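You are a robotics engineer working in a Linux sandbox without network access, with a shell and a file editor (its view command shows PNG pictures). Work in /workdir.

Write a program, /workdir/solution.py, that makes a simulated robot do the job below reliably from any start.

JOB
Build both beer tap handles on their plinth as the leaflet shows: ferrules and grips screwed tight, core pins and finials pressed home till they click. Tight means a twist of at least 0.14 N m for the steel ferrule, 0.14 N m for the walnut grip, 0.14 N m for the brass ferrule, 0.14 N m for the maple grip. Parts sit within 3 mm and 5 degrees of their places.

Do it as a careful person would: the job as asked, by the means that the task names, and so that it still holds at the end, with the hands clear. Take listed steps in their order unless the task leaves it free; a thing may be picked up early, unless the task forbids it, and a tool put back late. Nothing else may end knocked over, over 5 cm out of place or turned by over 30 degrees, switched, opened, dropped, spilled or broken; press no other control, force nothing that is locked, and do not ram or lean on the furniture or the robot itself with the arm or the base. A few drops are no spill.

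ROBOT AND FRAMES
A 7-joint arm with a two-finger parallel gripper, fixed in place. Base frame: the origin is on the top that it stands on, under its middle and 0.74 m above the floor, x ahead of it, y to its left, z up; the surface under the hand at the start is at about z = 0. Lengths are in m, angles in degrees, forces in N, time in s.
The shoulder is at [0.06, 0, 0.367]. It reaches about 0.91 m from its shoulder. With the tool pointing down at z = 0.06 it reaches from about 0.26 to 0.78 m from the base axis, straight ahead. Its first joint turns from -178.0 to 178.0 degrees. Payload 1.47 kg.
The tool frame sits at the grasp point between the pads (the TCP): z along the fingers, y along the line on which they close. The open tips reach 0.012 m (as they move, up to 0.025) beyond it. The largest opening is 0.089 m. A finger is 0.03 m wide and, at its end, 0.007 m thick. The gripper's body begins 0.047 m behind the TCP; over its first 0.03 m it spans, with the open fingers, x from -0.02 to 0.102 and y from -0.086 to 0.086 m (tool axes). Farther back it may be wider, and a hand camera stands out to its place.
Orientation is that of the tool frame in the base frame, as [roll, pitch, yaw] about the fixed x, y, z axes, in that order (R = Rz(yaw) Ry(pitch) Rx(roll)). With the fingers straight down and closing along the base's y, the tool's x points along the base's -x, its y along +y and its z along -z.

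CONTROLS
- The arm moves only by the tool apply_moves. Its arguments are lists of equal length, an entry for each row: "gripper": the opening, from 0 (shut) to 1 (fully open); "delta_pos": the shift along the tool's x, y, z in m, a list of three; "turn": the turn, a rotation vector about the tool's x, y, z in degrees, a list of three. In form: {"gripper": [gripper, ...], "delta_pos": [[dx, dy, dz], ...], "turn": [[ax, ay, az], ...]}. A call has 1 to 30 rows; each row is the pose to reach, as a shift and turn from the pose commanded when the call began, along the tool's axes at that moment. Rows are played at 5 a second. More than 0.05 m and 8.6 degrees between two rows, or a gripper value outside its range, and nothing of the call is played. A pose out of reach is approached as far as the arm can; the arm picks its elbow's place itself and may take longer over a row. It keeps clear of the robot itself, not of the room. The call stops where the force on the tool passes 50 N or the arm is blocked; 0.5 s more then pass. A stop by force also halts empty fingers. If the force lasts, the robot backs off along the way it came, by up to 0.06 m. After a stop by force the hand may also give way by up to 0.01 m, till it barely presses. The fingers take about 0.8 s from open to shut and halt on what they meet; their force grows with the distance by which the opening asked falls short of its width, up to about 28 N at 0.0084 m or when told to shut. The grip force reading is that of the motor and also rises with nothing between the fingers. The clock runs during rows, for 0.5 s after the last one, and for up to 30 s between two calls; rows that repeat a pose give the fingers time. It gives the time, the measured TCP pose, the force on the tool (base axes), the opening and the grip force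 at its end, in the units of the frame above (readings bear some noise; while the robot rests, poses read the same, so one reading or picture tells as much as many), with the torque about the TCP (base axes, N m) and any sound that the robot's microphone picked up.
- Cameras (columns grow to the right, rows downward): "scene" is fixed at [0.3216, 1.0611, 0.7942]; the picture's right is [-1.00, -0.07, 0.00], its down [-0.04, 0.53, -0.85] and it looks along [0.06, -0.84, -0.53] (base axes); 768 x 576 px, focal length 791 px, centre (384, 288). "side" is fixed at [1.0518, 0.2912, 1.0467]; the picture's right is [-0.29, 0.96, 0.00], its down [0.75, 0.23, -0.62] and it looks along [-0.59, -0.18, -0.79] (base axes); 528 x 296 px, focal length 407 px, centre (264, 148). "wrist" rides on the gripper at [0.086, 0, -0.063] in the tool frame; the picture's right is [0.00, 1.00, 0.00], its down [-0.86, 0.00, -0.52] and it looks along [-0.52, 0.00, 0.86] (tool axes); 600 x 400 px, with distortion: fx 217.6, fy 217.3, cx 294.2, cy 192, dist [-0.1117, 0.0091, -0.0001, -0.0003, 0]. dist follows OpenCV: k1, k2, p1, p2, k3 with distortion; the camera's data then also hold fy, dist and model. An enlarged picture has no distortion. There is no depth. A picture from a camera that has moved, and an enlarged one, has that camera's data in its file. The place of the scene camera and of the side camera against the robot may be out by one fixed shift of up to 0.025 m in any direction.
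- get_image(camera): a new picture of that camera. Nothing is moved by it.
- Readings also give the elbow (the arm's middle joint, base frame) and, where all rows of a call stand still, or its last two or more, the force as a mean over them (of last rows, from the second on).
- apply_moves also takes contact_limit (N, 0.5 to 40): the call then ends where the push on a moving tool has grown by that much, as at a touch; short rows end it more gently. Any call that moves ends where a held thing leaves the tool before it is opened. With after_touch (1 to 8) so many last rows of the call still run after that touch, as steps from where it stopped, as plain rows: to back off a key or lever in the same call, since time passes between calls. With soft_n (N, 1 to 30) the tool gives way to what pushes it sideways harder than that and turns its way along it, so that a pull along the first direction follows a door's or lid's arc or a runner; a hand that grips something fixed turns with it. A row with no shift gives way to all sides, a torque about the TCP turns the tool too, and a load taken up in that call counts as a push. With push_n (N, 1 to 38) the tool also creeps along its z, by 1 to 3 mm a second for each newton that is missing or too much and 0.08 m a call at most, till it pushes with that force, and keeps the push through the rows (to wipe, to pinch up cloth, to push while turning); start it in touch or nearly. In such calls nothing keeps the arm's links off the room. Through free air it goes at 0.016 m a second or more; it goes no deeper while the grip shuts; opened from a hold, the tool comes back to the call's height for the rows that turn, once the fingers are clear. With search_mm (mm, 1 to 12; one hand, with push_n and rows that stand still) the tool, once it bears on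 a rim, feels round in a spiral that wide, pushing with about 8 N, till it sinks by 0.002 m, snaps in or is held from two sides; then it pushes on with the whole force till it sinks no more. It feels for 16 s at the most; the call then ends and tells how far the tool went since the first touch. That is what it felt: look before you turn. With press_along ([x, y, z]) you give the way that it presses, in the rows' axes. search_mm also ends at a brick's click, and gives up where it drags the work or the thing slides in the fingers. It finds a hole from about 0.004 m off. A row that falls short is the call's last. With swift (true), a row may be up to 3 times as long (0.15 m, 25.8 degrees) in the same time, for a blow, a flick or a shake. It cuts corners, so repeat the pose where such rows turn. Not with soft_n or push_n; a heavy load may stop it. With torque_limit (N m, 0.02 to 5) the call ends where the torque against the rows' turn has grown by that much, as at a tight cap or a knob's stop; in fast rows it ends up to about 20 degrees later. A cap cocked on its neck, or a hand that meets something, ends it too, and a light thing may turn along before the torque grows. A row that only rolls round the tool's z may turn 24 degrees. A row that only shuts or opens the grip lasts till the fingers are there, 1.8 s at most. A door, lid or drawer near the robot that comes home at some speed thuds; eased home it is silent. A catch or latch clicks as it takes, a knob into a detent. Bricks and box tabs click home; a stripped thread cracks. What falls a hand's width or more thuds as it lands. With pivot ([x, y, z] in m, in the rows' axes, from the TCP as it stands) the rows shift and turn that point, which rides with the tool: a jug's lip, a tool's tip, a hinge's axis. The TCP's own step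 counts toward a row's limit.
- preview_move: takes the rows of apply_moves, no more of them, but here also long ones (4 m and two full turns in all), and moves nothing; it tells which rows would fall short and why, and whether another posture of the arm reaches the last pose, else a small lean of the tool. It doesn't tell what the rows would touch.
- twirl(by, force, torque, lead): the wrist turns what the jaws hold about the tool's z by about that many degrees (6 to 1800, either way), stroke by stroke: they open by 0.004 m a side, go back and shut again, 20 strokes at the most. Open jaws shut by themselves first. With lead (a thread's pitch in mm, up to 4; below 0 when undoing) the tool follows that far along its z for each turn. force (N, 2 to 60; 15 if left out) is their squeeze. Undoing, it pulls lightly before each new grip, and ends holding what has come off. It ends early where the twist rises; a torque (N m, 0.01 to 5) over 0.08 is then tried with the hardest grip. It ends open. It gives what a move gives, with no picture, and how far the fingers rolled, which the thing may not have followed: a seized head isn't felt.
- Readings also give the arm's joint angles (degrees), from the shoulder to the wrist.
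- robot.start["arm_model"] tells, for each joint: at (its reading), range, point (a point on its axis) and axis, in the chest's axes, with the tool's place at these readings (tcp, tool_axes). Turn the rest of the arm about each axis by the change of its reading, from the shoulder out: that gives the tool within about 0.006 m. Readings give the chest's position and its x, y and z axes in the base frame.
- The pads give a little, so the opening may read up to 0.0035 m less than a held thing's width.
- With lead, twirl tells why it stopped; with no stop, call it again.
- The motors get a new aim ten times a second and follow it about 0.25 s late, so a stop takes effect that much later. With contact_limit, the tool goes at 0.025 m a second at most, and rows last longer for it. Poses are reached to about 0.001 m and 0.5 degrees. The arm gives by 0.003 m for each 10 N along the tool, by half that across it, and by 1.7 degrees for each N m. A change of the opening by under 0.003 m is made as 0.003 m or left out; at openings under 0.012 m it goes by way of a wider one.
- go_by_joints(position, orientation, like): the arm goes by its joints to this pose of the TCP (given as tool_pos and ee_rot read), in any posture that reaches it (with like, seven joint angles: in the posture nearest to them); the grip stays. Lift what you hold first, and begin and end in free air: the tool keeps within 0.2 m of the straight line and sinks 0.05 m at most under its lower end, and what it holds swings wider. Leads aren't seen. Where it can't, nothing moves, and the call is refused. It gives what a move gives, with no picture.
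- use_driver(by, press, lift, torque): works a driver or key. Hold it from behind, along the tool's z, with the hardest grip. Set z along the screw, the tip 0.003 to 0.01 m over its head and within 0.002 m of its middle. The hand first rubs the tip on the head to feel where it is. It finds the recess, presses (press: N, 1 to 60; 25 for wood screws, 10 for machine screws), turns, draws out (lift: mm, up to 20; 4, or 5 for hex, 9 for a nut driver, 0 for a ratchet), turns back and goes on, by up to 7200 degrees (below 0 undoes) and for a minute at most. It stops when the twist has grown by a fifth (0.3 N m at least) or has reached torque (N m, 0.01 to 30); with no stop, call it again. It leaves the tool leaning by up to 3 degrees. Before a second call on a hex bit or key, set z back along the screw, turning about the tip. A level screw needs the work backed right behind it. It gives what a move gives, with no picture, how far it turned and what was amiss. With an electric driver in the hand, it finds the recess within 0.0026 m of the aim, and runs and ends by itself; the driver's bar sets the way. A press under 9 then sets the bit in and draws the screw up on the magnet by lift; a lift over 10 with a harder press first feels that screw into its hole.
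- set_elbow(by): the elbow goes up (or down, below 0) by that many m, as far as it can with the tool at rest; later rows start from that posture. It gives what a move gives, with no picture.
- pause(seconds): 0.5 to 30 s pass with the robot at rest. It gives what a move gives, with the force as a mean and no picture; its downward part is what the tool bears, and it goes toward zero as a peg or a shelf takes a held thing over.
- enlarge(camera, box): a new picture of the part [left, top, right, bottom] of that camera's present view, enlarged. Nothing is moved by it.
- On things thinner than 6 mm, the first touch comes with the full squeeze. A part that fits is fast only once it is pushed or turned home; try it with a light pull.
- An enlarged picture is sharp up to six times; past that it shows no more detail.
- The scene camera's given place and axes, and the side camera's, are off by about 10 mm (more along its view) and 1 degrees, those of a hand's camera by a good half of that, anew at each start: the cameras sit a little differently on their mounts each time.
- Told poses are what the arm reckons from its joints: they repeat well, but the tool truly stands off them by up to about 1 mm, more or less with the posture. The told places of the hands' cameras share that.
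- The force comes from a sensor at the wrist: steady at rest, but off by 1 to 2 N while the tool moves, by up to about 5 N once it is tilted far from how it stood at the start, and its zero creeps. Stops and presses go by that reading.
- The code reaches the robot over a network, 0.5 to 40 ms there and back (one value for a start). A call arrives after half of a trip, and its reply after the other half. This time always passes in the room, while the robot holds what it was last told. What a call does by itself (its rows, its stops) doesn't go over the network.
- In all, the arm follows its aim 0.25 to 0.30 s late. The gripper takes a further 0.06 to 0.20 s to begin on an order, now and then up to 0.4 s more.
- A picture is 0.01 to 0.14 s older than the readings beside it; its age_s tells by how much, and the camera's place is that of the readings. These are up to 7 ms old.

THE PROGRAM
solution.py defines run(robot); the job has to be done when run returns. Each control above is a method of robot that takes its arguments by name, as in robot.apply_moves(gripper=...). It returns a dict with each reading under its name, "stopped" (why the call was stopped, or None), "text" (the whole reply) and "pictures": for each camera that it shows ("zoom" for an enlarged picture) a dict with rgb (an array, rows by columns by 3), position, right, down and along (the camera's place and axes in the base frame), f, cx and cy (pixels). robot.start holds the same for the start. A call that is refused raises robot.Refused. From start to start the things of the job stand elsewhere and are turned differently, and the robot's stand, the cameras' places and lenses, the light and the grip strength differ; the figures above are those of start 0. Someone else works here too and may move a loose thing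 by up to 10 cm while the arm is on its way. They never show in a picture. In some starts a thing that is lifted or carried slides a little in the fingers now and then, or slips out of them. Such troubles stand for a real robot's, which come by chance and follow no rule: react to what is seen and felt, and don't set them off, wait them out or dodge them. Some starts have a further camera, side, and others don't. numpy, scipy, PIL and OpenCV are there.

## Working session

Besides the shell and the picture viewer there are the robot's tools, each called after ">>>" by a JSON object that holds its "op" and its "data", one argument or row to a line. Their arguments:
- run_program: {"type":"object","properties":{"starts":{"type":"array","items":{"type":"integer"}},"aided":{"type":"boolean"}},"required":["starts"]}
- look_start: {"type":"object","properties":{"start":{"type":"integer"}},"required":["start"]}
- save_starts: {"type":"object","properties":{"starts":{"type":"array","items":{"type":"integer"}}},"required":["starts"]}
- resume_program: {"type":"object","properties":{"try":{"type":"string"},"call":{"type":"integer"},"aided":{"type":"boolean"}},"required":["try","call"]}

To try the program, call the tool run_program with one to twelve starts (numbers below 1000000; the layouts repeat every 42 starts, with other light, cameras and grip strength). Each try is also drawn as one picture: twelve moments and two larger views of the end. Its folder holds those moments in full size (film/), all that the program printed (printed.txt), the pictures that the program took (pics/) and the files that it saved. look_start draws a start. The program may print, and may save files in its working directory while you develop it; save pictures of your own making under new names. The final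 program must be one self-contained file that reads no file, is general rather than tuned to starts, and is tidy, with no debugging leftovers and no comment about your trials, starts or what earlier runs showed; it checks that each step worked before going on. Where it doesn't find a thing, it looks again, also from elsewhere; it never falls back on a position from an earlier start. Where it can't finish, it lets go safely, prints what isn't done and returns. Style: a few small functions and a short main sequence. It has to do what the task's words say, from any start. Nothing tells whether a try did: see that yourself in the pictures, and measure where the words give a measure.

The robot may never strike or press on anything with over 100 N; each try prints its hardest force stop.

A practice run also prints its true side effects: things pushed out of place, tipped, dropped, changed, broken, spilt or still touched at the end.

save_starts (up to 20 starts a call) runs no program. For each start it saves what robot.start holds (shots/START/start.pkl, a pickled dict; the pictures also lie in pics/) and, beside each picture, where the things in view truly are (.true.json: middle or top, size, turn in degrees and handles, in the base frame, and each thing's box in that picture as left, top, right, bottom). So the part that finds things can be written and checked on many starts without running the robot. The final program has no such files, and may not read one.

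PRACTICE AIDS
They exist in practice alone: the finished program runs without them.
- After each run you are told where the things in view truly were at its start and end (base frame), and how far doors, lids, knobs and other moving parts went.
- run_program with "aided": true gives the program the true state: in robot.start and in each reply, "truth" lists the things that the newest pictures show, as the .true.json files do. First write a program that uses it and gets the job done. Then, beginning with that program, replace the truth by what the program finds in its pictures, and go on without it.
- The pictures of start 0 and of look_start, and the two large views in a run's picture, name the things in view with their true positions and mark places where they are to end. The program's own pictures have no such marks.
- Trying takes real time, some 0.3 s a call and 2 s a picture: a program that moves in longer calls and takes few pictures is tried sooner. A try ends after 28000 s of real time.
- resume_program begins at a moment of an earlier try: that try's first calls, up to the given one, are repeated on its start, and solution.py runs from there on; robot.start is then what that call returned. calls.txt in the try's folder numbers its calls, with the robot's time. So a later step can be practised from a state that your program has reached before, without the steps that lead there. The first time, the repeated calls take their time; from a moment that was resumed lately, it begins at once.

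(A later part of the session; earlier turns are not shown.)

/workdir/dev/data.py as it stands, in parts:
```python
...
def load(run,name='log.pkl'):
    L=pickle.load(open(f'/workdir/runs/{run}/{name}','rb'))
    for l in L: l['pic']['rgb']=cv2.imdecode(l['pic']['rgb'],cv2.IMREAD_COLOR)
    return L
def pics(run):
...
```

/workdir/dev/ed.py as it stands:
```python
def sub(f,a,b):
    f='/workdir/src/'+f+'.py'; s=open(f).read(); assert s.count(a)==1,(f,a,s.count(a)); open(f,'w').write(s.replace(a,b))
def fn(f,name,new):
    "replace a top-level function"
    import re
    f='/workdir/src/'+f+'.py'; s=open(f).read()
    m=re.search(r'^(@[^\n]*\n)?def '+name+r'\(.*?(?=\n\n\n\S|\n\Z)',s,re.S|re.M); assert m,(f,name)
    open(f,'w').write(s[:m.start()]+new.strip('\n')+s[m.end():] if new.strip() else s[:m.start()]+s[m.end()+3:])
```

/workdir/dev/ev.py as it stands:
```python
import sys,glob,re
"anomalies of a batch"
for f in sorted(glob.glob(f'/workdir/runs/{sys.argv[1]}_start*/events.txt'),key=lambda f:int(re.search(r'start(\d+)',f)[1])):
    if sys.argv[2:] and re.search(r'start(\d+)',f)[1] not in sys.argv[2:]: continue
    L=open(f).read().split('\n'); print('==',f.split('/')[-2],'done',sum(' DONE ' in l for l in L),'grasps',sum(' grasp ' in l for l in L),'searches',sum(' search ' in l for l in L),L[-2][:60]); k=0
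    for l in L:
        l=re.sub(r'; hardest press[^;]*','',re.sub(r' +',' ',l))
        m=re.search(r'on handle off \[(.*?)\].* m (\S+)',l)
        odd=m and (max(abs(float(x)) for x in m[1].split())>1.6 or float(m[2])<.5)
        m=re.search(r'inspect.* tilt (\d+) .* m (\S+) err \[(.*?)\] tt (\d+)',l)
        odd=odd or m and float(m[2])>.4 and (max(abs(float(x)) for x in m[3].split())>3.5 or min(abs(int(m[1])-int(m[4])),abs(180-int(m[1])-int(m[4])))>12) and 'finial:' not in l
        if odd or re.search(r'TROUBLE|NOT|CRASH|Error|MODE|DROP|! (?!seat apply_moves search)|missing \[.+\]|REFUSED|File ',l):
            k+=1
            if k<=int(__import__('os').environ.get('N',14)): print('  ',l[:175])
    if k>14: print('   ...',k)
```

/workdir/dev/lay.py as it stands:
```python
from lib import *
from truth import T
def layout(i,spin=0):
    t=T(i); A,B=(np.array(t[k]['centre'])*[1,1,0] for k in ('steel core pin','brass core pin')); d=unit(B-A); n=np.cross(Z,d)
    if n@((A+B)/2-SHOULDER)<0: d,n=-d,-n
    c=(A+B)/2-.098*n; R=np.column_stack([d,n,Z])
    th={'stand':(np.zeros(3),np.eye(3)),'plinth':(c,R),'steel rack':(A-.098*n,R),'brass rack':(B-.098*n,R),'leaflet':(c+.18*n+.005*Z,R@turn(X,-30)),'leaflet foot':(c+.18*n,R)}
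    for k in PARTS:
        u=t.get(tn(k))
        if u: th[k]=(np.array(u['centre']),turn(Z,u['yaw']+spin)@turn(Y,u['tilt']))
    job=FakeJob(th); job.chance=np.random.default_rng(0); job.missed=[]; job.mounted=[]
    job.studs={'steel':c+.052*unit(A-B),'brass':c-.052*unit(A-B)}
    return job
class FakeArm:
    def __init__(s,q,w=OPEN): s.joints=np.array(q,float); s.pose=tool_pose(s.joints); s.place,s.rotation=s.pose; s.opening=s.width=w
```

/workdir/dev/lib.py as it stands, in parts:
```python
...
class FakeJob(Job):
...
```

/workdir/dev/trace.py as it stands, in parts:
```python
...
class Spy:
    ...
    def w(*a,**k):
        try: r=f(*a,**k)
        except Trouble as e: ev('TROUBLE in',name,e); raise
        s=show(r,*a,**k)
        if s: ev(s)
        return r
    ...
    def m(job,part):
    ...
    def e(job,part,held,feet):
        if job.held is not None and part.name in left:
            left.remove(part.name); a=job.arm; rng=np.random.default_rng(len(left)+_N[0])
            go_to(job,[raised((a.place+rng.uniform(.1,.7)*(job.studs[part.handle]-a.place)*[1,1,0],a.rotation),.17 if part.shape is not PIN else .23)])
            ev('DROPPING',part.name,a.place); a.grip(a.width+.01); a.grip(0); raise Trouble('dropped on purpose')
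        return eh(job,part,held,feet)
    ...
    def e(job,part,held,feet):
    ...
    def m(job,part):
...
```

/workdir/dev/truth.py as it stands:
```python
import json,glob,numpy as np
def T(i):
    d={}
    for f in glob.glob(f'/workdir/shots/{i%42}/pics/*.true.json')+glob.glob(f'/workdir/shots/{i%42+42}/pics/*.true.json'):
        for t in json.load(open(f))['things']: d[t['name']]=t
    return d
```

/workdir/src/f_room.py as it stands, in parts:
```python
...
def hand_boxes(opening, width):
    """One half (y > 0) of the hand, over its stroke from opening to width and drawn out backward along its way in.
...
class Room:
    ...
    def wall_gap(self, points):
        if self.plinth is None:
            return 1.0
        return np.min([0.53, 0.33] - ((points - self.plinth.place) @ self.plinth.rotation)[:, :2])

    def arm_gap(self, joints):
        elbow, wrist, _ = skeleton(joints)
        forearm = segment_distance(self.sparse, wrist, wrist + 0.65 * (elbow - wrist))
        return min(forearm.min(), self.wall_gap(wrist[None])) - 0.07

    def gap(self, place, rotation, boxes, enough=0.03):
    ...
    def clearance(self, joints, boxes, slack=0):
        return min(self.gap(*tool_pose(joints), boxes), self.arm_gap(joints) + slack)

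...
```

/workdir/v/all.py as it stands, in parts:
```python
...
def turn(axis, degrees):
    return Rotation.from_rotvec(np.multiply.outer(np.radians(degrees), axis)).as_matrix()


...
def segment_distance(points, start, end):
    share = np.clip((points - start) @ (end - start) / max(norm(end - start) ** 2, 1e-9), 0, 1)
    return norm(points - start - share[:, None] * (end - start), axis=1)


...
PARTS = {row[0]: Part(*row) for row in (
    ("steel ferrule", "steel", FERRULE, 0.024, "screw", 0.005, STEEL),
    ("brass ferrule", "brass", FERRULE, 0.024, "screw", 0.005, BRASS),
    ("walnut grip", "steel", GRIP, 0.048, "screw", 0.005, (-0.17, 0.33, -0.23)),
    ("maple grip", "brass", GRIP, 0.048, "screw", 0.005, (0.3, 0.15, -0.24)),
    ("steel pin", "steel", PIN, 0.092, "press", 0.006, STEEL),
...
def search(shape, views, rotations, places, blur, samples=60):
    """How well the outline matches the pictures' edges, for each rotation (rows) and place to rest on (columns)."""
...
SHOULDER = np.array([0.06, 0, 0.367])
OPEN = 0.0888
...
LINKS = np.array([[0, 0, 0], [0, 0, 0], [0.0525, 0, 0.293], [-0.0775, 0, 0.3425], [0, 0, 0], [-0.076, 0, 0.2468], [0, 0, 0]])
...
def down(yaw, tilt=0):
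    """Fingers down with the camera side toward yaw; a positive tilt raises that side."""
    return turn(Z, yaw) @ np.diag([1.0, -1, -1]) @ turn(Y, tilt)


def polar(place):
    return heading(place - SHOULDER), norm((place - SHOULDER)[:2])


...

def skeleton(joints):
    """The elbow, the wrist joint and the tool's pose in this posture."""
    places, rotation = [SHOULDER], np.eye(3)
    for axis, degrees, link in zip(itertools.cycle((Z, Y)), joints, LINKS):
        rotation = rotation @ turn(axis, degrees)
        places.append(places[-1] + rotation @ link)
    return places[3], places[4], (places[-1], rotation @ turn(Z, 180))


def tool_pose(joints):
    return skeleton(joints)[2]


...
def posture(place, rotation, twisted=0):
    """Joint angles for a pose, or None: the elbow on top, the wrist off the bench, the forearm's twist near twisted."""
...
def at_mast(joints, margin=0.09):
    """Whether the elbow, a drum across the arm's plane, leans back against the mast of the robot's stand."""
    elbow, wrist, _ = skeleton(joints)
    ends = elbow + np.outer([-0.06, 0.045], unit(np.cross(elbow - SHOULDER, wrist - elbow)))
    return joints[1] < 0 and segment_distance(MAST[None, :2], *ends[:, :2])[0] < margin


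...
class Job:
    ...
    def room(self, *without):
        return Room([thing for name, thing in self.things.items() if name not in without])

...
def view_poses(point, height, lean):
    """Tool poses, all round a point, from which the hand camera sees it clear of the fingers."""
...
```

>>> {"op": "run_program", "data": {
  "starts": [89,90,86,5,91,92,93],
  "aided": true
}}

```text
start 89: the program ran to its end; ended at 1943 s after 1076 calls; force stops 0; side effects: none; picture: runs/041_start89/film.png
truly, at the start (base frame, m): red collar middle [0.605, -0.119, 0.006], turned 151.0 degrees; white collar middle [0.26, 0.012, 0.006], turned 45.0 degrees; wooden barrel middle [0.289, 0.197, 0.021], turned 112.0 degrees; black collar middle [0.332, -0.165, 0.006], turned -43.0 degrees; blue collar middle [0.231, -0.26, 0.02], turned 155.0 degrees; wooden hop cone middle [0.169, -0.178, 0.022], turned 1.0 degrees; steel ferrule middle [0.407, -0.115, 0.013], turned 63.0 degrees; walnut grip middle [0.641, 0.14, 0.016], turned 31.0 degrees; steel core pin middle [0.499, 0.003, 0.063], turned 45.0 degrees; steel finial middle [0.305, 0.072, 0.015], turned -110.0 degrees; brass ferrule middle [0.16, -0.043, 0.013], turned -134.0 degrees; maple grip middle [0.02, -0.326, 0.016], turned -87.0 degrees; brass core pin middle [0.199, -0.324, 0.063], turned 49.0 degrees; brass finial middle [0.158, 0.059, 0.016], turned 152.0 degrees; barrel handle rack middle [0.429, 0.073, 0.02], turned -135.0 degrees
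truly, at the end (base frame, m): red collar middle [0.31, -0.053, 0.116], turned 88.0 degrees; white collar middle [0.31, -0.052, 0.17], turned -62.0 degrees; wooden barrel middle [0.31, -0.053, 0.143], turned 64.0 degrees; black collar middle [0.237, -0.126, 0.116], turned -20.0 degrees; blue collar middle [0.237, -0.126, 0.17], turned 180.0 degrees; wooden hop cone middle [0.237, -0.126, 0.143], turned 86.0 degrees; steel ferrule middle [0.31, -0.053, 0.043], turned -39.0 degrees; walnut grip middle [0.31, -0.053, 0.079], turned -169.0 degrees; steel core pin middle [0.31, -0.053, 0.141], turned 21.0 degrees; steel finial middle [0.31, -0.052, 0.191], turned -170.0 degrees; brass ferrule middle [0.237, -0.127, 0.043], turned -51.0 degrees; maple grip middle [0.237, -0.127, 0.079], turned 74.0 degrees; brass core pin middle [0.237, -0.126, 0.141], turned 87.0 degrees; brass finial middle [0.237, -0.126, 0.193], turned 70.0 degrees; tap handle leaflet middle [0.413, -0.33, 0.133], turned -136.0 degrees; hop handle rack middle [0.125, -0.26, 0.02], turned -131.0 degrees
steel ferrule: it slipped; trying again
steel ferrule: it slipped; trying again
brass ferrule: it slipped; trying again
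Both tap handles are built.

start 90: the program ran to its end; ended at 1803 s after 924 calls; force stops 0; side effects: none; picture: runs/041_start90/film.png
truly, at the start (base frame, m): red collar middle [0.385, -0.022, 0.006], turned -61.0 degrees; white collar middle [0.261, 0.03, 0.006], turned -47.0 degrees; wooden barrel middle [0.511, 0.161, 0.021], turned 113.0 degrees; black collar middle [0.092, -0.305, 0.019], turned 112.0 degrees; blue collar middle [0.337, -0.11, 0.006], turned -41.0 degrees; wooden hop cone middle [0.253, -0.226, 0.021], turned 7.0 degrees; steel ferrule middle [0.233, 0.114, 0.013], turned -33.0 degrees; walnut grip middle [0.542, 0.022, 0.016], turned -51.0 degrees; steel core pin middle [0.482, 0.055, 0.063], turned 46.0 degrees; steel finial middle [0.498, -0.025, 0.015], turned 131.0 degrees; brass ferrule middle [0.191, -0.016, 0.013], turned -41.0 degrees; maple grip middle [0.395, -0.126, 0.016], turned -8.0 degrees; brass core pin middle [0.157, -0.321, 0.063], turned 40.0 degrees; brass finial middle [0.123, -0.359, 0.03], turned 9.0 degrees; barrel handle rack middle [0.411, 0.122, 0.02], turned -134.0 degrees; tap handle leaflet middle [0.459, -0.294, 0.133], turned -136.0 degrees
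truly, at the end (base frame, m): red collar middle [0.31, -0.053, 0.116], turned -88.0 degrees; white collar middle [0.31, -0.053, 0.17], turned -90.0 degrees; wooden barrel middle [0.31, -0.053, 0.143], turned 55.0 degrees; black collar middle [0.237, -0.127, 0.116], turned 152.0 degrees; blue collar middle [0.237, -0.126, 0.17], turned -26.0 degrees; wooden hop cone middle [0.237, -0.127, 0.143], turned 23.0 degrees; steel ferrule middle [0.31, -0.053, 0.043], turned 113.0 degrees; walnut grip middle [0.31, -0.053, 0.079], turned 2.0 degrees; steel finial middle [0.31, -0.053, 0.191], turned -26.0 degrees; brass ferrule middle [0.237, -0.127, 0.043], turned 90.0 degrees; maple grip middle [0.237, -0.127, 0.079], turned 44.0 degrees; brass finial middle [0.237, -0.126, 0.193], turned 69.0 degrees; tap handle leaflet middle [0.459, -0.294, 0.133], turned -136.0 degrees; hop handle rack middle [0.094, -0.246, 0.02], turned -139.0 degrees
walnut grip: it slipped; trying again
steel finial: it slipped; trying again
steel finial: it does not go on; trying again
Both tap handles are built.

start 86: the program ran to its end; ended at 1446 s after 734 calls; force stops 0; side effects: none; picture: runs/041_start86/film.png
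truly, at the start (base frame, m): red collar middle [0.033, 0.464, 0.006], turned -12.0 degrees; white collar middle [0.036, 0.368, 0.006], turned 105.0 degrees; wooden barrel middle [0.182, 0.278, 0.021], turned -63.0 degrees; black collar middle [0.398, -0.076, 0.006], turned 135.0 degrees; blue collar middle [0.384, 0.134, 0.02], turned 102.0 degrees; wooden hop cone middle [0.368, 0.352, 0.021], turned 57.0 degrees; steel ferrule middle [0.438, 0.242, 0.013], turned -176.0 degrees; walnut grip middle [0.248, 0.41, 0.015], turned -125.0 degrees; steel core pin middle [0.434, 0.503, 0.063], turned 87.0 degrees; steel finial middle [0.474, 0.554, 0.015], turned -87.0 degrees; brass ferrule middle [0.447, 0.17, 0.013], turned -34.0 degrees; maple grip middle [0.455, 0.018, 0.016], turned 153.0 degrees; brass core pin middle [0.373, 0.071, 0.063], turned 92.0 degrees; brass finial middle [0.19, 0.334, 0.016], turned -13.0 degrees; barrel handle rack middle [0.336, 0.508, 0.02], turned -93.0 degrees
truly, at the end (base frame, m): red collar middle [0.307, 0.332, 0.116], turned -51.0 degrees; white collar middle [0.307, 0.331, 0.17], turned 62.0 degrees; wooden barrel middle [0.307, 0.332, 0.143], turned -82.0 degrees; black collar middle [0.307, 0.228, 0.116], turned -172.0 degrees; blue collar middle [0.306, 0.228, 0.17], turned 107.0 degrees; wooden hop cone middle [0.306, 0.228, 0.143], turned 98.0 degrees; steel ferrule middle [0.307, 0.332, 0.043], turned 110.0 degrees; walnut grip middle [0.307, 0.332, 0.079], turned 152.0 degrees; steel finial middle [0.307, 0.332, 0.191], turned -34.0 degrees; brass ferrule middle [0.307, 0.228, 0.043], turned 155.0 degrees; maple grip middle [0.307, 0.228, 0.079], turned 142.0 degrees; brass finial middle [0.307, 0.228, 0.193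], turned -33.0 degrees; tap handle leaflet middle [0.582, 0.29, 0.133], turned -89.0 degrees; hop handle rack middle [0.275, 0.067, 0.02], turned -88.0 degrees
maple grip: the arm met something; trying again
Both tap handles are built.

start 5: the program ran to its end; ended at 654 s after 367 calls; force stops 0; side effects: none; picture: runs/041_start5/film.png
truly, at the start (base frame, m): red collar middle [0.605, -0.119, 0.006], turned 151.0 degrees; white collar middle [0.26, 0.012, 0.006], turned 45.0 degrees; wooden barrel middle [0.289, 0.197, 0.021], turned 112.0 degrees; black collar middle [0.332, -0.165, 0.006], turned -43.0 degrees; blue collar middle [0.231, -0.26, 0.02], turned 155.0 degrees; wooden hop cone middle [0.169, -0.178, 0.022], turned 1.0 degrees; steel ferrule middle [0.407, -0.115, 0.013], turned 63.0 degrees; walnut grip middle [0.641, 0.14, 0.016], turned 31.0 degrees; steel core pin middle [0.499, 0.003, 0.063], turned 45.0 degrees; steel finial middle [0.305, 0.072, 0.015], turned -110.0 degrees; brass ferrule middle [0.16, -0.043, 0.013], turned -134.0 degrees; maple grip middle [0.02, -0.326, 0.016], turned -87.0 degrees; brass core pin middle [0.199, -0.324, 0.063], turned 49.0 degrees; brass finial middle [0.158, 0.059, 0.016], turned 152.0 degrees; tap handle leaflet middle [0.413, -0.329, 0.133], turned -136.0 degrees; hop handle rack middle [0.125, -0.26, 0.02], turned -131.0 degrees
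truly, at the end (base frame, m): red collar middle [0.57, -0.09, 0.006], turned 151.0 degrees; white collar middle [0.237, 0.052, 0.006], turned 45.0 degrees; wooden barrel middle [0.278, 0.245, 0.021], turned 118.0 degrees; black collar middle [0.368, -0.148, 0.006], turned -42.0 degrees; blue collar middle [0.242, -0.248, 0.016], turned 139.0 degrees; wooden hop cone middle [0.201, -0.207, 0.021], turned 3.0 degrees; steel ferrule middle [0.45, -0.102, 0.013], turned -24.0 degrees; walnut grip middle [0.608, 0.145, 0.015], turned 2.0 degrees; steel core pin middle [0.499, 0.003, 0.063], turned 45.0 degrees; steel finial middle [0.321, 0.041, 0.015], turned -115.0 degrees; brass ferrule middle [0.192, -0.02, 0.013], turned -44.0 degrees; maple grip middle [0.014, -0.358, 0.015], turned -89.0 degrees; brass core pin middle [0.199, -0.324, 0.063], turned 49.0 degrees; brass finial middle [0.156, 0.056, 0.016], turned 156.0 degrees; tap handle leaflet middle [0.413, -0.329, 0.133], turned -136.0 degrees; barrel handle rack middle [0.429, 0.073, 0.02], turned -135.0 degrees
solution.py:384: RuntimeWarning: Mean of empty slice.
  middle = places.mean(0)
  ret = um.true_divide(
CRASH

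start 91: the program ran to its end; ended at 1662 s after 833 calls; force stops 0; side effects: none; picture: runs/041_start91/film.png
truly, at the start (base frame, m): red collar middle [0.481, 0.414, 0.006], turned -153.0 degrees; white collar middle [0.124, 0.487, 0.02], turned -10.0 degrees; wooden barrel middle [0.227, 0.282, 0.021], turned -69.0 degrees; black collar middle [0.218, -0.172, 0.006], turned -79.0 degrees; blue collar middle [0.207, 0.086, 0.006], turned -75.0 degrees; wooden hop cone middle [0.188, 0.161, 0.021], turned -118.0 degrees; steel ferrule middle [0.14, 0.283, 0.013], turned 48.0 degrees; walnut grip middle [0.206, 0.375, 0.03], turned 161.0 degrees; steel core pin middle [0.318, 0.4, 0.063], turned 71.0 degrees; steel finial middle [0.26, 0.558, 0.015], turned -46.0 degrees; brass ferrule middle [0.36, -0.148, 0.013], turned -107.0 degrees; maple grip middle [0.362, 0.08, 0.015], turned 11.0 degrees; brass core pin middle [0.4, -0.045, 0.063], turned 90.0 degrees; brass finial middle [0.29, 0.066, 0.019], turned -106.0 degrees; tap handle leaflet middle [0.565, 0.129, 0.133], turned -85.0 degrees; hop handle rack middle [0.302, -0.045, 0.02], turned -90.0 degrees
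truly, at the end (base frame, m): red collar middle [0.307, 0.232, 0.116], turned -148.0 degrees; white collar middle [0.307, 0.232, 0.17], turned -55.0 degrees; wooden barrel middle [0.307, 0.232, 0.143], turned -29.0 degrees; black collar middle [0.307, 0.128, 0.116], turned -3.0 degrees; blue collar middle [0.306, 0.129, 0.17], turned -17.0 degrees; wooden hop cone middle [0.307, 0.129, 0.143], turned -105.0 degrees; steel ferrule middle [0.307, 0.232, 0.043], turned 97.0 degrees; walnut grip middle [0.307, 0.232, 0.079], turned 112.0 degrees; steel core pin middle [0.307, 0.232, 0.141], turned 76.0 degrees; steel finial middle [0.307, 0.232, 0.191], turned 112.0 degrees; brass ferrule middle [0.307, 0.128, 0.043], turned 92.0 degrees; maple grip middle [0.307, 0.128, 0.079], turned 73.0 degrees; brass finial middle [0.306, 0.128, 0.193], turned 83.0 degrees; tap handle leaflet middle [0.565, 0.129, 0.133], turned -85.0 degrees; hop handle rack middle [0.302, -0.045, 0.02], turned -90.0 degrees
brass finial: it slipped; trying again
Both tap handles are built.

start 92: the program ran to its end; ended at 1507 s after 731 calls; force stops 0; side effects: none; picture: runs/041_start92/film.png
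truly, at the start (base frame, m): red collar middle [0.648, 0.133, 0.006], turned 109.0 degrees; white collar middle [0.272, 0.089, 0.006], turned 5.0 degrees; wooden barrel middle [0.465, -0.115, 0.021], turned 91.0 degrees; black collar middle [0.134, -0.413, 0.006], turned -143.0 degrees; blue collar middle [0.288, -0.013, 0.006], turned -19.0 degrees; wooden hop cone middle [0.233, -0.086, 0.021], turned 160.0 degrees; steel ferrule middle [0.421, 0.026, 0.013], turned -39.0 degrees; walnut grip middle [0.357, 0.031, 0.016], turned -162.0 degrees; steel core pin middle [0.569, 0.003, 0.063], turned 45.0 degrees; steel finial middle [0.525, 0.177, 0.015], turned -75.0 degrees; brass ferrule middle [0.258, -0.358, 0.013], turned -44.0 degrees; maple grip middle [0.261, -0.268, 0.03], turned -56.0 degrees; brass core pin middle [0.251, -0.315, 0.063], turned 45.0 degrees; brass finial middle [0.337, -0.26, 0.016], turned -145.0 degrees; barrel handle rack middle [0.5, 0.073, 0.02], turned -135.0 degrees; tap handle leaflet middle [0.539, -0.27, 0.133], turned -137.0 degrees
truly, at the end (base frame, m): red collar middle [0.381, -0.053, 0.116], turned 90.0 degrees; white collar middle [0.381, -0.053, 0.17], turned -26.0 degrees; wooden barrel middle [0.381, -0.053, 0.143], turned 81.0 degrees; black collar middle [0.308, -0.126, 0.116], turned -77.0 degrees; blue collar middle [0.307, -0.126, 0.17], turned -58.0 degrees; wooden hop cone middle [0.308, -0.126, 0.143], turned -58.0 degrees; steel ferrule middle [0.381, -0.053, 0.043], turned 85.0 degrees; walnut grip middle [0.381, -0.053, 0.079], turned 39.0 degrees; steel core pin middle [0.381, -0.053, 0.141], turned 35.0 degrees; steel finial middle [0.381, -0.053, 0.191], turned -132.0 degrees; brass ferrule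 middle [0.308, -0.127, 0.043], turned -143.0 degrees; maple grip middle [0.308, -0.127, 0.079], turned 44.0 degrees; brass core pin middle [0.308, -0.126, 0.141], turned 95.0 degrees; brass finial middle [0.308, -0.126, 0.193], turned 169.0 degrees; hop handle rack middle [0.182, -0.245, 0.02], turned -135.0 degrees; tap handle leaflet middle [0.539, -0.27, 0.133], turned -137.0 degrees
Both tap handles are built.

start 93: the program ran to its end; ended at 1430 s after 744 calls; force stops 0; side effects: none; picture: runs/041_start93/film.png
truly, at the start (base frame, m): red collar middle [0.622, 0.19, 0.006], turned 120.0 degrees; white collar middle [0.523, 0.136, 0.02], turned -128.0 degrees; wooden barrel middle [0.367, 0.117, 0.021], turned -123.0 degrees; black collar middle [0.275, -0.218, 0.019], turned -142.0 degrees; blue collar middle [0.454, -0.116, 0.006], turned -14.0 degrees; wooden hop cone middle [0.407, -0.199, 0.021], turned -60.0 degrees; steel ferrule middle [0.301, 0.132, 0.013], turned 9.0 degrees; walnut grip middle [0.314, 0.007, 0.016], turned 40.0 degrees; steel core pin middle [0.605, 0.039, 0.063], turned 45.0 degrees; steel finial middle [0.504, 0.276, 0.015], turned -56.0 degrees; brass ferrule middle [0.087, -0.261, 0.013], turned 48.0 degrees; maple grip middle [0.213, -0.343, 0.016], turned 178.0 degrees; brass core pin middle [0.287, -0.289, 0.063], turned 36.0 degrees; brass finial middle [0.262, 0.016, 0.016], turned 116.0 degrees; tap handle leaflet middle [0.578, -0.231, 0.133], turned -133.0 degrees; barrel handle rack middle [0.535, 0.108, 0.02], turned -135.0 degrees
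truly, at the end (base frame, m): red collar middle [0.416, -0.017, 0.116], turned 94.0 degrees; white collar middle [0.416, -0.017, 0.17], turned -142.0 degrees; wooden barrel middle [0.416, -0.017, 0.143], turned -149.0 degrees; black collar middle [0.343, -0.091, 0.116], turned -114.0 degrees; blue collar middle [0.342, -0.091, 0.17], turned -32.0 degrees; wooden hop cone middle [0.342, -0.091, 0.143], turned -100.0 degrees; steel ferrule middle [0.416, -0.018, 0.043], turned 88.0 degrees; walnut grip middle [0.416, -0.018, 0.079], turned 64.0 degrees; steel core pin middle [0.416, -0.017, 0.141], turned 43.0 degrees; steel finial middle [0.415, -0.017, 0.191], turned -94.0 degrees; brass ferrule middle [0.343, -0.091, 0.043], turned -165.0 degrees; maple grip middle [0.343, -0.091, 0.079], turned 72.0 degrees; brass finial middle [0.342, -0.092, 0.193], turned 76.0 degrees; barrel handle rack middle [0.535, 0.108, 0.02], turned -135.0 degrees
Both tap handles are built.
```

```bash
cd /workdir; N=25 python3 dev/ev.py 041 89 90 86 91 92 93 | grep -v "on handle off\|NOT seen\|TROUBLE in .* it slipped" | cut -c1-220; echo; grep "DRAG\|TROUBLE\|  !" runs/041_start5/events.txt | grep -v DRAGGED | cut -c1-170; grep -B6 -A3 "blocked" runs/041_start86/log.txt | cut -c1-300 | head -30
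```

```text
== 041_start86 done 14 grasps 19 searches 2 734 END mem 327 cpu 211 t 1446.1
   350 ! set_down apply_moves the forearm leant on something, up to 62 N ; stopped in row 3: the arm was blocked (forearm on something outside)
   350 TROUBLE in enter the arm met something
   350 TROUBLE in set_down the arm met something
   733 MODE straightened steel finial off [ 0.2 -0. 0.6]
   733 MODE straightened brass finial off [ 0.5 -0.4 0.9]
== 041_start89 done 14 grasps 23 searches 4 1076 END mem 372 cpu 332 t 1942.6
   160 ! take apply_moves stopped in row 5: the held thing left the tool
   229 ! set_down apply_moves stopped in row 1: the held thing left the tool
   353 ! take apply_moves stopped in row 6: the held thing left the tool
   440 NOT still there brass ferrule
   705 TOUCH OFF (NOT on) brass pin held now [-0.8 0. 50.3]
   1056 MODE straightened steel finial off [0.3 1.4 0.5]
   1075 MODE straightened brass finial off [0. 1.2 1.7]
   ... 16
== 041_start90 done 14 grasps 24 searches 8 924 END mem 321 cpu 294 t 1802.7
   299 ! seat apply_moves heard: thud ; stopped in row 2: the held thing left the tool
   696 ! take apply_moves stopped in row 5: the held thing left the tool
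   775 TOUCH OFF (NOT on) steel finial held now [-0.2 0. 14. ]
   777 TROUBLE in seat it does not go on
   923 MODE straightened steel finial off [ 0.2 -0. 0.6]
   923 MODE straightened brass finial off [0.3 0.7 1.9]
   ... 15
== 041_start91 done 14 grasps 22 searches 5 833 END mem 326 cpu 406 t 1661.8
   704 ! take apply_moves stopped in row 5: the held thing left the tool
   788 pushed foot 172.8 clicks 0 NOT
   817 MODE straightened steel finial off [ 0.7 -0. 1.1]
   832 MODE straightened brass finial off [0.2 0.1 1.5]
== 041_start92 done 14 grasps 20 searches 4 731 END mem 370 cpu 245 t 1507.1
   730 MODE straightened steel finial off [0.6 0.3 0.6]
   730 MODE straightened brass finial off [0.8 0.5 1. ]
== 041_start93 done 14 grasps 18 searches 4 744 END mem 368 cpu 226 t 1430.1
   690 pushed foot 171.5 clicks 0 NOT
   724 MODE straightened steel finial off [-0.6 0.7 0.9]
   743 MODE straightened brass finial off [-0.6 -0.1 1.8]

158 DRAG route on_top False cost -8.8 way 20 tilt 20 side 0
170 DRAG result steel ferrule [43. 14. -1.] tilt 90 axis [0.46 0.89 0.  ]
174 DRAG route on_top True cost -7.0 way 40 tilt -35 side 0
187 DRAG result brass ferrule [31. 23. -1.] tilt 90 axis [-0.7  -0.71  0.  ]
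191 DRAG route on_top False cost -13.6 way 160 tilt 0 side 0
203 DRAG result walnut grip [-33.   5.   1.] tilt 86 axis [-0.48  0.87  0.08]
208 DRAG route on_top False cost -11.1 way -120 tilt -20 side 0
219 DRAG result maple grip [ -5. -32.  -1.] tilt 85 axis [-0.99  0.09  0.1 ]
225 DRAG route on_top True cost -12.6 way 140 tilt 0 side 0
238 DRAG result red collar [-35.  29.  -1.] tilt 0 axis [0. 0. 1.]
242 DRAG route on_top False cost -13.3 way 20 tilt 20 side 0
254 DRAG result black collar [36. 18.  0.] tilt 0 axis [0. 0. 1.]
257 DRAG route on_top False cost -13.7 way 100 tilt 0 side 0
268 DRAG result barrel [-10.  48.  -0.] tilt 0 axis [0. 0. 1.]
272 DRAG route on_top False cost -2.3 way -40 tilt -35 side 0
286 DRAG result hop cone [ 33. -30.  -1.] tilt 0 axis [-0.08 -0.08  0.99]
290 DRAG route on_top True cost -8.2 way 120 tilt -20 side 0
303 DRAG result white collar [-23.  39.  -1.] tilt 0 axis [0. 0. 1.]
306 DRAG route on_top False cost -10.3 way -20 tilt 20 side 0
318 DRAG result blue collar [12. 12. -4.] tilt 91 axis [0. 0. 1.]
321 DRAG route on_top False cost -3.0 way -60 tilt -20 side 0
332 DRAG result steel finial [ 15. -31.   1.] tilt 0 axis [0. 0. 1.]
336 DRAG route on_top True cost -8.2 way 60 tilt -35 side 0
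349 DRAG result brass finial [-1. -3. -0.] tilt 0 axis [0. 0. 1.]
357 TROUBLE in close_on the fingers did not get it
342 set_down mv3   t 809.3 [0.481, -0.0199, 0.2007] [179.9, 25.5, -56.2] F [0.1, 0.0, 0.0] Tz -0.01 q [-11, 15, 0, 120, 20, 65, 33] w 0.0335 | 
343 set_down go_by_joints  [-3, -26, 0, 146, 0, 60, 0] t 810.9 [0.3891, -0.0153, 0.3006] [-180.0, 0.2, -2.7] F [0.5, 0.1, 0.1] Tz -0.02 q [-4, -26, 2, 146, 1, 60, 0] w 0.0335 | 
344 set_down go_by_joints  [-8, -26, 0, 146, 0, 60, 0] t 811.7 [0.3875, -0.0441, 0.2999] [179.9, 0.2, -7.7] F [0.2, -0.1, 0.0] Tz -0.01 q [-7, -26, -1, 146, 0, 60, 0] w 0.0335 | 
345 set_down go_by_joints REFUSED [-40, 27, 0, 157, -61, -62, -4] it found no way there; nothing moved
347 set_down mv20   t 816.3 [0.4984, -0.0909, 0.1818] [169.3, -45.3, 26.5] F [0.1, 0.0, -0.2] Tz -0.01 q [-47, 18, 13, 156, -49, -39, -8] w 0.0335 | 
348 set_down mv4   t 817.7 [0.4743, -0.0563, 0.2] [179.5, -59.8, 23.4] F [0.3, 0.2, -0.2] Tz -0.02 q [-53, 27, 12, 158, -60, -57, -8] w 0.0335 | 
350 set_down mv3   t 819.6 [0.4749, -0.0529, 0.1413] [-180.0, -60.4, 24.1] F [0.4, 0.0, 0.2] Tz 0.0 q [-45, 42, 6, 153, -56, -64, -17] w 0.0335 | the forearm leant on something, up to 62 N ; hardest press of base, trunk or arm so far: 40 N ; stopped in row 3: the arm was blocked (forearm on somethin
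##   ! set_down apply_moves  the forearm leant on something, up to 62 N ; hardest press of base, trunk or arm so far: 40 N ; stopped in row 3: the arm was blocked (forearm on something outside)
## TROUBLE in enter the arm met something
## TROUBLE in set_down the arm met something
351 set_down go_by_joints REFUSED [-7, -26, 0, 146, 0, 60, 0] it found no way there; nothing moved
```

```bash
cd /workdir && awk '($1+0>=336 && $1+0<=362)' runs/041_start86/log.txt | cut -c1-230 | grep -v enlarge; cat > v/d7.py <<'E'
import sys; sys.path.insert(0,'dev')
from lay import *
L=pics('041_start86'); l=[l for l in L if l['n']<=345][-1]
job=FakeJob(l['things']); room=job.room('maple grip'); pl=job.things['plinth']
for q in ([-45,42,6,153,-56,-64,-17],[-53,27,12,158,-60,-57,-8],[-40,27,0,157,-61,-62,-4]):
    q=np.array(q,float); e,w,(p,R)=skeleton(q)
    print(e,w,p,'walls',room.wall_gap(e[None]),room.wall_gap(w[None]),room.arm_gap(q), (np.array([e,w])-pl.place)@pl.rotation)
E
python3 v/d7.py; ls runs/041_start86/film
```

```text
336 take mv6   t 797.8 [0.4811, -0.0194, 0.0721] [-179.9, 25.2, -56.1] F [0.3, 0.0, 0.5] Tz -0.01 q [-12, 31, 2, 121, 23, 48, 27] w 0.0497 | 
338 take/close_on mv1   t 798.7 [0.4813, -0.0195, 0.0723] [-179.8, 25.1, -56.1] F [0.2, 0.0, 0.5] Tz -0.01 q [-12, 31, 2, 122, 23, 48, 27] w 0.0497 | 
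339 take/close_on mv16 {'contact_limit': 4}  t 802.5 [0.4693, -0.003, 0.0311] [-179.9, 25.2, -55.6] F [0.4, 0.1, 0.7] Tz 0.01 q [-11, 36, 3, 123, 25, 42, 25] w 0.0497 | 
340 take/close_on mv1   t 804.1 [0.4697, -0.0036, 0.0311] [-179.9, 25.2, -55.6] F [0.4, 0.0, 0.8] Tz 0.01 q [-11, 36, 3, 123, 25, 42, 25] w 0.0335 | 
341 take mv6   t 805.9 [0.4802, -0.0195, 0.1022] [179.9, 25.5, -56.3] F [0.2, -0.1, 0.2] Tz -0.02 q [-11, 27, 1, 122, 22, 52, 29] w 0.0335 | 
342 set_down mv3   t 809.3 [0.481, -0.0199, 0.2007] [179.9, 25.5, -56.2] F [0.1, 0.0, 0.0] Tz -0.01 q [-11, 15, 0, 120, 20, 65, 33] w 0.0335 | 
343 set_down go_by_joints  [-3, -26, 0, 146, 0, 60, 0] t 810.9 [0.3891, -0.0153, 0.3006] [-180.0, 0.2, -2.7] F [0.5, 0.1, 0.1] Tz -0.02 q [-4, -26, 2, 146, 1, 60, 0] w 0.0335 | 
344 set_down go_by_joints  [-8, -26, 0, 146, 0, 60, 0] t 811.7 [0.3875, -0.0441, 0.2999] [179.9, 0.2, -7.7] F [0.2, -0.1, 0.0] Tz -0.01 q [-7, -26, -1, 146, 0, 60, 0] w 0.0335 | 
345 set_down go_by_joints REFUSED [-40, 27, 0, 157, -61, -62, -4] it found no way there; nothing moved
347 set_down mv20   t 816.3 [0.4984, -0.0909, 0.1818] [169.3, -45.3, 26.5] F [0.1, 0.0, -0.2] Tz -0.01 q [-47, 18, 13, 156, -49, -39, -8] w 0.0335 | 
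348 set_down mv4   t 817.7 [0.4743, -0.0563, 0.2] [179.5, -59.8, 23.4] F [0.3, 0.2, -0.2] Tz -0.02 q [-53, 27, 12, 158, -60, -57, -8] w 0.0335 | 
350 set_down mv3   t 819.6 [0.4749, -0.0529, 0.1413] [-180.0, -60.4, 24.1] F [0.4, 0.0, 0.2] Tz 0.0 q [-45, 42, 6, 153, -56, -64, -17] w 0.0335 | the forearm leant on something, up to 62 N ; hardest press of base, trunk or arm so 
351 set_down go_by_joints REFUSED [-7, -26, 0, 146, 0, 60, 0] it found no way there; nothing moved
353 set_down mv20   t 826.5 [0.4547, -0.1176, 0.2379] [170.2, -9.8, 0.6] F [0.1, 0.0, -0.1] Tz -0.01 q [-27, -11, 13, 148, -9, 31, -7] w 0.0335 | hardest press of base, trunk or arm so far: 40 N
354 set_down mv6   t 828.2 [0.3879, -0.0416, 0.3002] [180.0, -0.1, -7.1] F [0.3, -0.1, 0.1] Tz -0.01 q [-20, -26, 12, 146, 6, 60, -5] w 0.0335 | hardest press of base, trunk or arm so far: 40 N
355 set_down go_by_joints  [79, -26, 0, 146, 0, 60, 0] t 830.9 [0.122, 0.3239, 0.3] [-180.0, -0.1, 79.1] F [-0.1, -0.1, -0.1] Tz -0.01 q [77, -26, 2, 146, 1, 60, -1] w 0.0335 | hardest press of base, trunk or arm so far: 40 N
356 set_down go_by_joints  [103, 39, 0, 114, -54, 74, 154] t 834.9 [0.144, 0.4328, 0.1098] [-179.9, -59.8, -12.9] F [0.0, 0.3, -0.1] Tz -0.05 q [102, 39, 0, 114, -54, 74, 154] w 0.0335 | hardest press of base, trunk or arm so far:
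358 set_down mv1   t 835.7 [0.1448, 0.4333, 0.0936] [179.9, -60.4, -12.7] F [0.2, 0.3, -0.2] Tz -0.05 q [103, 42, 0, 112, -55, 73, 156] w 0.0335 | hardest press of base, trunk or arm so far: 40 N
359 set_down mv19 {'contact_limit': 3}  t 840.2 [0.144, 0.4316, 0.0583] [179.9, -60.4, -12.6] F [0.5, 0.2, 0.7] Tz -0.02 q [103, 47, 0, 110, -56, 72, 158] w 0.0335 | hardest press of base, trunk or arm so far: 40 N ; stopped in ro
360 set_down/let_go mv1   t 841.4 [0.1439, 0.4316, 0.0582] [179.9, -60.4, -12.6] F [0.5, 0.0, 0.4] Tz -0.01 q [103, 47, 0, 110, -56, 72, 158] w 0.0491 | hardest press of base, trunk or arm so far: 40 N
361 set_down/let_go mv4   t 842.7 [0.1442, 0.431, 0.1184] [179.9, -60.3, -12.5] F [-0.2, 0.0, -0.3] Tz -0.02 q [103, 38, 0, 114, -54, 75, 154] w 0.0491 | hardest press of base, trunk or arm so far: 40 N
362 seen_on_handle/look go_by_joints  [67, -22, 0, 147, 0, 60, 0] t 846.5 [0.1842, 0.2949, 0.274] [179.9, 4.8, 67.1] F [0.0, -0.2, 0.1] Tz -0.02 q [66, -22, 1, 147, 0, 60, 0] w 0.0491 | hardest press of base, trunk or arm so far: 
[ 0.2299 -0.1622  0.5498] [ 0.2362 -0.1352  0.1997] [ 0.4737 -0.0538  0.1396] walls 0.08816798784256014 0.11516160544512422 0.04516160544512421 [[ 0.4418 -0.0767  0.5498]
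 [ 0.4148 -0.0705  0.1997]]
[ 0.1763 -0.1362  0.6048] [ 0.2357 -0.1459  0.2588] [ 0.4724 -0.0614  0.1993] walls 0.11413086941698752 0.10448987635255663 0.034489876352556625 [[ 0.4159 -0.1304  0.6048]
 [ 0.4255 -0.071   0.2588]]
[ 0.1977 -0.1156  0.6042] [ 0.2387 -0.1499  0.2572] [ 0.4726 -0.0567  0.1999] walls 0.1347738522380938 0.10045050066998745 0.030450500669987446 [[ 0.3952 -0.109   0.6042]
 [ 0.4295 -0.068   0.2572]]
00_0s.png
01_32s.png
02_75s.png
03_121s.png
04_171s.png
05_225s.png
06_385s.png
07_477s.png
08_678s.png
09_870s.png
10_1247s.png
11_1446s.png
```

View /workdir/runs/041_start86/film.png

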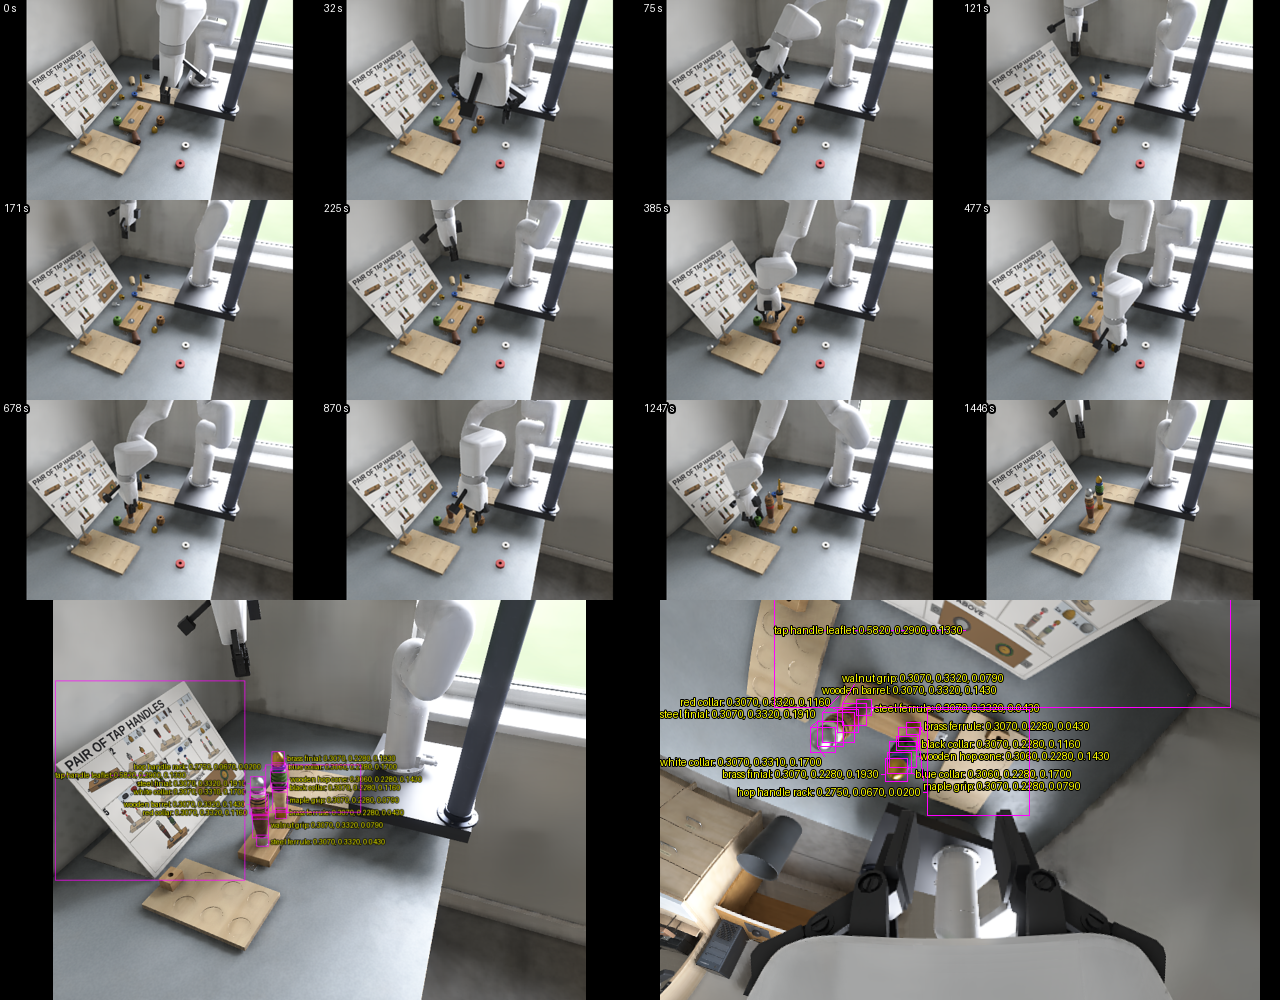

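```bash
cd /workdir && grep -l "leant" runs/03*/log.txt runs/04*/log.txt; grep -n "skeleton" src/*.py; python3 - <<'E'
import sys; sys.path.insert(0,'dev')
from ed import *
fn('e_arm','skeleton','''
def skeleton(joints):
    """The elbow, the forearm's bend next to it, the wrist joint and the tool's pose in this posture."""
    frames = list(itertools.accumulate(map(turn, itertools.cycle((Z, Y)), joints), np.matmul))
    places = SHOULDER + np.cumsum([frame @ link for frame, link in zip(frames, LINKS)], axis=0)
    return places[2], places[2] + frames[3] @ (LINKS[3] * X), places[3], (places[-1], frames[-1] @ turn(Z, 180))
''')
sub('e_arm','return skeleton(joints)[2]','return skeleton(joints)[-1]')
sub('e_arm','elbow, wrist, _ = skeleton(joints)','elbow, _, wrist, _ = skeleton(joints)')
sub('f_room','''        elbow, wrist, _ = skeleton(joints)
        forearm = segment_distance(self.sparse, wrist, wrist + 0.65 * (elbow - wrist))
        return min(forearm.min(), self.wall_gap(wrist[None])) - 0.07
''','''        elbow, bend, wrist, _ = skeleton(joints)
        forearm = segment_distance(self.sparse, wrist, bend)
        return min(forearm.min(), self.wall_gap(np.array([elbow, bend, wrist]))) - 0.07
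''')
E
cat > v/d8.py <<'E'
import sys,re; sys.path.insert(0,'dev')
from lay import *
# arm gaps of all postures really taken
for run in sorted(glob.glob('runs/0[34][1459]_start*')):
    name=run.split('/')[1]
    if not os.path.exists(run+'/pics.pkl') or name[:3] in('031',): continue
    l=None
    with open(run+'/pics.pkl','rb') as f:
        while 1:
            l=pickle.load(f)
            if 'leaflet' in l['things']: break
    job=FakeJob({k:v for k,v in l['things'].items() if k not in PARTS}); room=job.room()
    Q=[(ln.split()[0],ln.split()[1],np.array(eval(m.group(1)),float)) for ln in open(run+'/log.txt') if (m:=re.search(r" q (\[[-\d, ]+\])",ln))]
    G=[]
    for n,t,q in Q:
        e,b,w,_=skeleton(q); G.append((room.wall_gap(e[None]),room.wall_gap(b[None]),room.wall_gap(w[None]),segment_distance(room.sparse,w,b).min()))
    G=np.array(G); print(name,[(int(G[:,k].min()*1000),Q[G[:,k].argmin()][1][:14]) for k in range(4)], int((G.min(1)<.099).sum()))
E
python3 v/d8.py
```

```text
runs/041_start86/log.txt
src/e_arm.py:36:def skeleton(joints):
src/e_arm.py:46:    return skeleton(joints)[2]
src/e_arm.py:79:    elbow, wrist, _ = skeleton(joints)
src/f_room.py:67:        elbow, wrist, _ = skeleton(joints)
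034_start19 [(100, 'seen_on_handle'), (119, 'seen_on_handle'), (144, 'take'), (75, 'set_down/let_g')] 8
034_start20 [(32, 'take/inspect/l'), (42, 'take/inspect/l'), (142, 'inspect/look'), (69, 'let_go')] 24
034_start24 [(92, 'find_plinth/lo'), (110, 'find_plinth/lo'), (114, 'take/close_on'), (67, 'set_down')] 13
034_start25 [(146, 'survey_views/l'), (158, 'survey_views/l'), (136, 'take'), (78, 'survey_views/l')] 1
034_start26 [(134, 'take/survey_vi'), (146, 'take/survey_vi'), (151, 'inspect/look'), (77, 'take/survey_vi')] 9
034_start29 [(134, 'survey_views/l'), (145, 'survey_views/l'), (164, 'inspect/look'), (77, 'survey_views/l')] 3
034_start4 [(206, 'take/close_on'), (148, 'take/close_on'), (93, 'take'), (73, 'survey_views/l')] 18
035_start31 [(329, 'take/close_on'), (261, 'take/close_on'), (179, 'inspect/look'), (89, 'seen_on_handle')] 5
035_start34 [(202, 'inspect/look'), (224, 'find_plinth/lo'), (186, 'take'), (77, 'take/survey_vi')] 9
035_start35 [(209, 'take/close_on'), (146, 'take/close_on'), (123, 'take'), (79, 'seen_on_handle')] 7
035_start36 [(336, 'find_plinth'), (296, 'set_down'), (170, 'take/inspect/l'), (97, 'inspect/look')] 1
035_start37 [(88, 'seat'), (67, 'seat'), (159, 'take/close_on'), (79, 'seen_on_handle')] 16
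035_start38 [(188, 'inspect/look'), (201, 'survey_views/l'), (153, 'inspect/look'), (73, 'straighten/see')] 13
035_start39 [(353, 'screw'), (291, 'screw'), (213, 'inspect/look'), (78, 'survey_views/l')] 1
039_start84 [(214, 'seat'), (227, 'seat'), (183, 'survey_views/l'), (76, 'take/survey_vi')] 6
039_start85 [(137, 'set_down'), (82, 'set_down'), (132, 'set_down'), (72, 'inspect/look')] 21
039_start86 [(87, 'inspect/look'), (108, 'find_plinth/lo'), (155, 'inspect/look'), (64, 'set_down/let_g')] 7
039_start87 [(231, 'seat'), (222, 'seat'), (175, 'inspect/look'), (76, 'survey_views/l')] 6
039_start88 [(208, 'take/close_on'), (146, 'take/close_on'), (86, 'take'), (70, 'survey_views/l')] 17
039_start89 [(293, 'find_plinth/lo'), (250, 'inspect/look'), (189, 'inspect/look'), (72, 'inspect/look')] 5
039_start90 [(293, 'take/inspect/l'), (315, 'take/survey_vi'), (192, 'inspect/look'), (78, 'take/survey_vi')] 8
041_start5 [(284, 'inspect/look'), (266, 'drag'), (135, 'drag'), (75, 'survey_views/l')] 8
041_start86 [(87, 'set_down'), (39, 'set_down'), (103, 'set_down'), (82, 'set_down')] 10
041_start89 [(229, 'seat'), (226, 'take/close_on'), (134, 'take/close_on'), (72, 'inspect/look')] 31
041_start90 [(293, 'seen_on_handle'), (262, 'seen_on_handle'), (192, 'inspect/look'), (73, 'seen_on_handle')] 14
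041_start91 [(160, 'take/close_on'), (108, 'take/close_on'), (133, 'take'), (65, 'set_down')] 9
041_start92 [(223, 'seat'), (214, 'inspect/look'), (178, 'inspect/look'), (76, 'survey_views/l')] 4
041_start93 [(186, 'survey_views/l'), (198, 'survey_views/l'), (156, 'inspect/look'), (77, 'survey_views/l')] 14
```

```bash
cd /workdir && python3 - <<'E'
import sys; sys.path.insert(0,'dev')
from ed import *
sub('f_room','''        forearm = segment_distance(self.sparse, wrist, bend)
        return min(forearm.min(), self.wall_gap(np.array([elbow, bend, wrist]))) - 0.07
''','''        forearm = segment_distance(self.sparse, wrist, wrist + 0.65 * (bend - wrist))
        return min(forearm.min() - 0.07, self.wall_gap(wrist[None]) - 0.07, self.wall_gap(np.array([elbow, bend])) - 0.055)
''')
E
cat > v/d9.py <<'E'
import sys,re; sys.path.insert(0,'dev')
from lay import *
from multiprocessing import Pool
def one(i):
    job=layout(i); room=job.room(*PARTS); g=[]
    for s in job.studs.values():
        for z in (.05,.1,.2,.28):
            q=posture(s+z*Z,down(polar(s)[0])); g.append(room.arm_gap(q) if q is not None else -1)
    nv=[]
    for n in PARTS:
        if n in job.things:
            P=job.things[n].place
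            ok=[(not at_mast(q)) and room.clearance(q,hand_boxes(OPEN,OPEN))>.029 for pose in view_poses(P,.38,25) if (q:=posture(*pose)) is not None]
            nv.append(sum(ok))
    return f'{i}:{min(g)*1000:.0f}/{min(nv)}'
with Pool(2) as P: print(*P.map(one,range(42)))
E
export OMP_NUM_THREADS=1 OPENBLAS_NUM_THREADS=1; python3 v/d9.py; sed -i 's/segment_distance(room.sparse,w,b)/segment_distance(room.sparse,w,w+.65*(b-w))/' v/d8.py; python3 v/d8.py | sed 's/.*), (//' | tr '\n' ' '; grep -n "seat" runs/035_start37/log.txt | awk '{print}' | grep -o "q \[[^]]*\]" | sort | uniq | awk -F'[][,]' '$2<-25 || $2>70' | head -5
```

```text
0:143/9 1:165/7 2:98/5 3:152/6 4:140/7 5:96/7 6:54/8 7:137/9 8:149/6 9:166/8 10:114/4 11:149/6 12:136/5 13:130/5 14:165/5 15:148/6 16:182/9 17:195/8 18:130/3 19:146/8 20:146/7 21:190/10 22:158/7 23:133/7 24:109/6 25:177/4 26:184/6 27:166/4 28:87/4 29:174/7 30:179/8 31:136/6 32:196/10 33:89/4 34:144/10 35:98/6 36:161/8 37:165/5 38:163/7 39:195/7 40:141/6 41:135/10
93, 'set_down/let_g')] 1 82, 'set_down')] 19 86, 'take/inspect/l')] 6 183, 'set_down')] 0 171, 'take/inspect/l')] 0 178, 'take/inspect/l')] 0 116, 'set_down')] 6 147, 'set_down')] 0 107, 'take/survey_vi')] 0 152, 'take/close_on')] 0 104, 'survey_views/l')] 0 146, 'take/close_on')] 1 141, 'set_down')] 0 102, 'set_down')] 0 108, 'take/turned_ba')] 0 113, 'set_down')] 3 84, 'set_down/let_g')] 4 98, 'set_down')] 2 85, 'set_down')] 10 140, 'survey_views/l')] 0 124, 'inspect/look')] 0 132, 'drag')] 0 88, 'set_down')] 6 114, 'take/close_on')] 0 142, 'survey_views/l')] 0 65, 'set_down')] 2 138, 'take/close_on')] 0 103, 'set_down')] 0 q [-28, -8, -1, 137, -1, 50, -53]
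q [-38, -18, -1, 147, -1, 51, -2]
q [-89, -37, -3, 161, -2, 56, 6]
```

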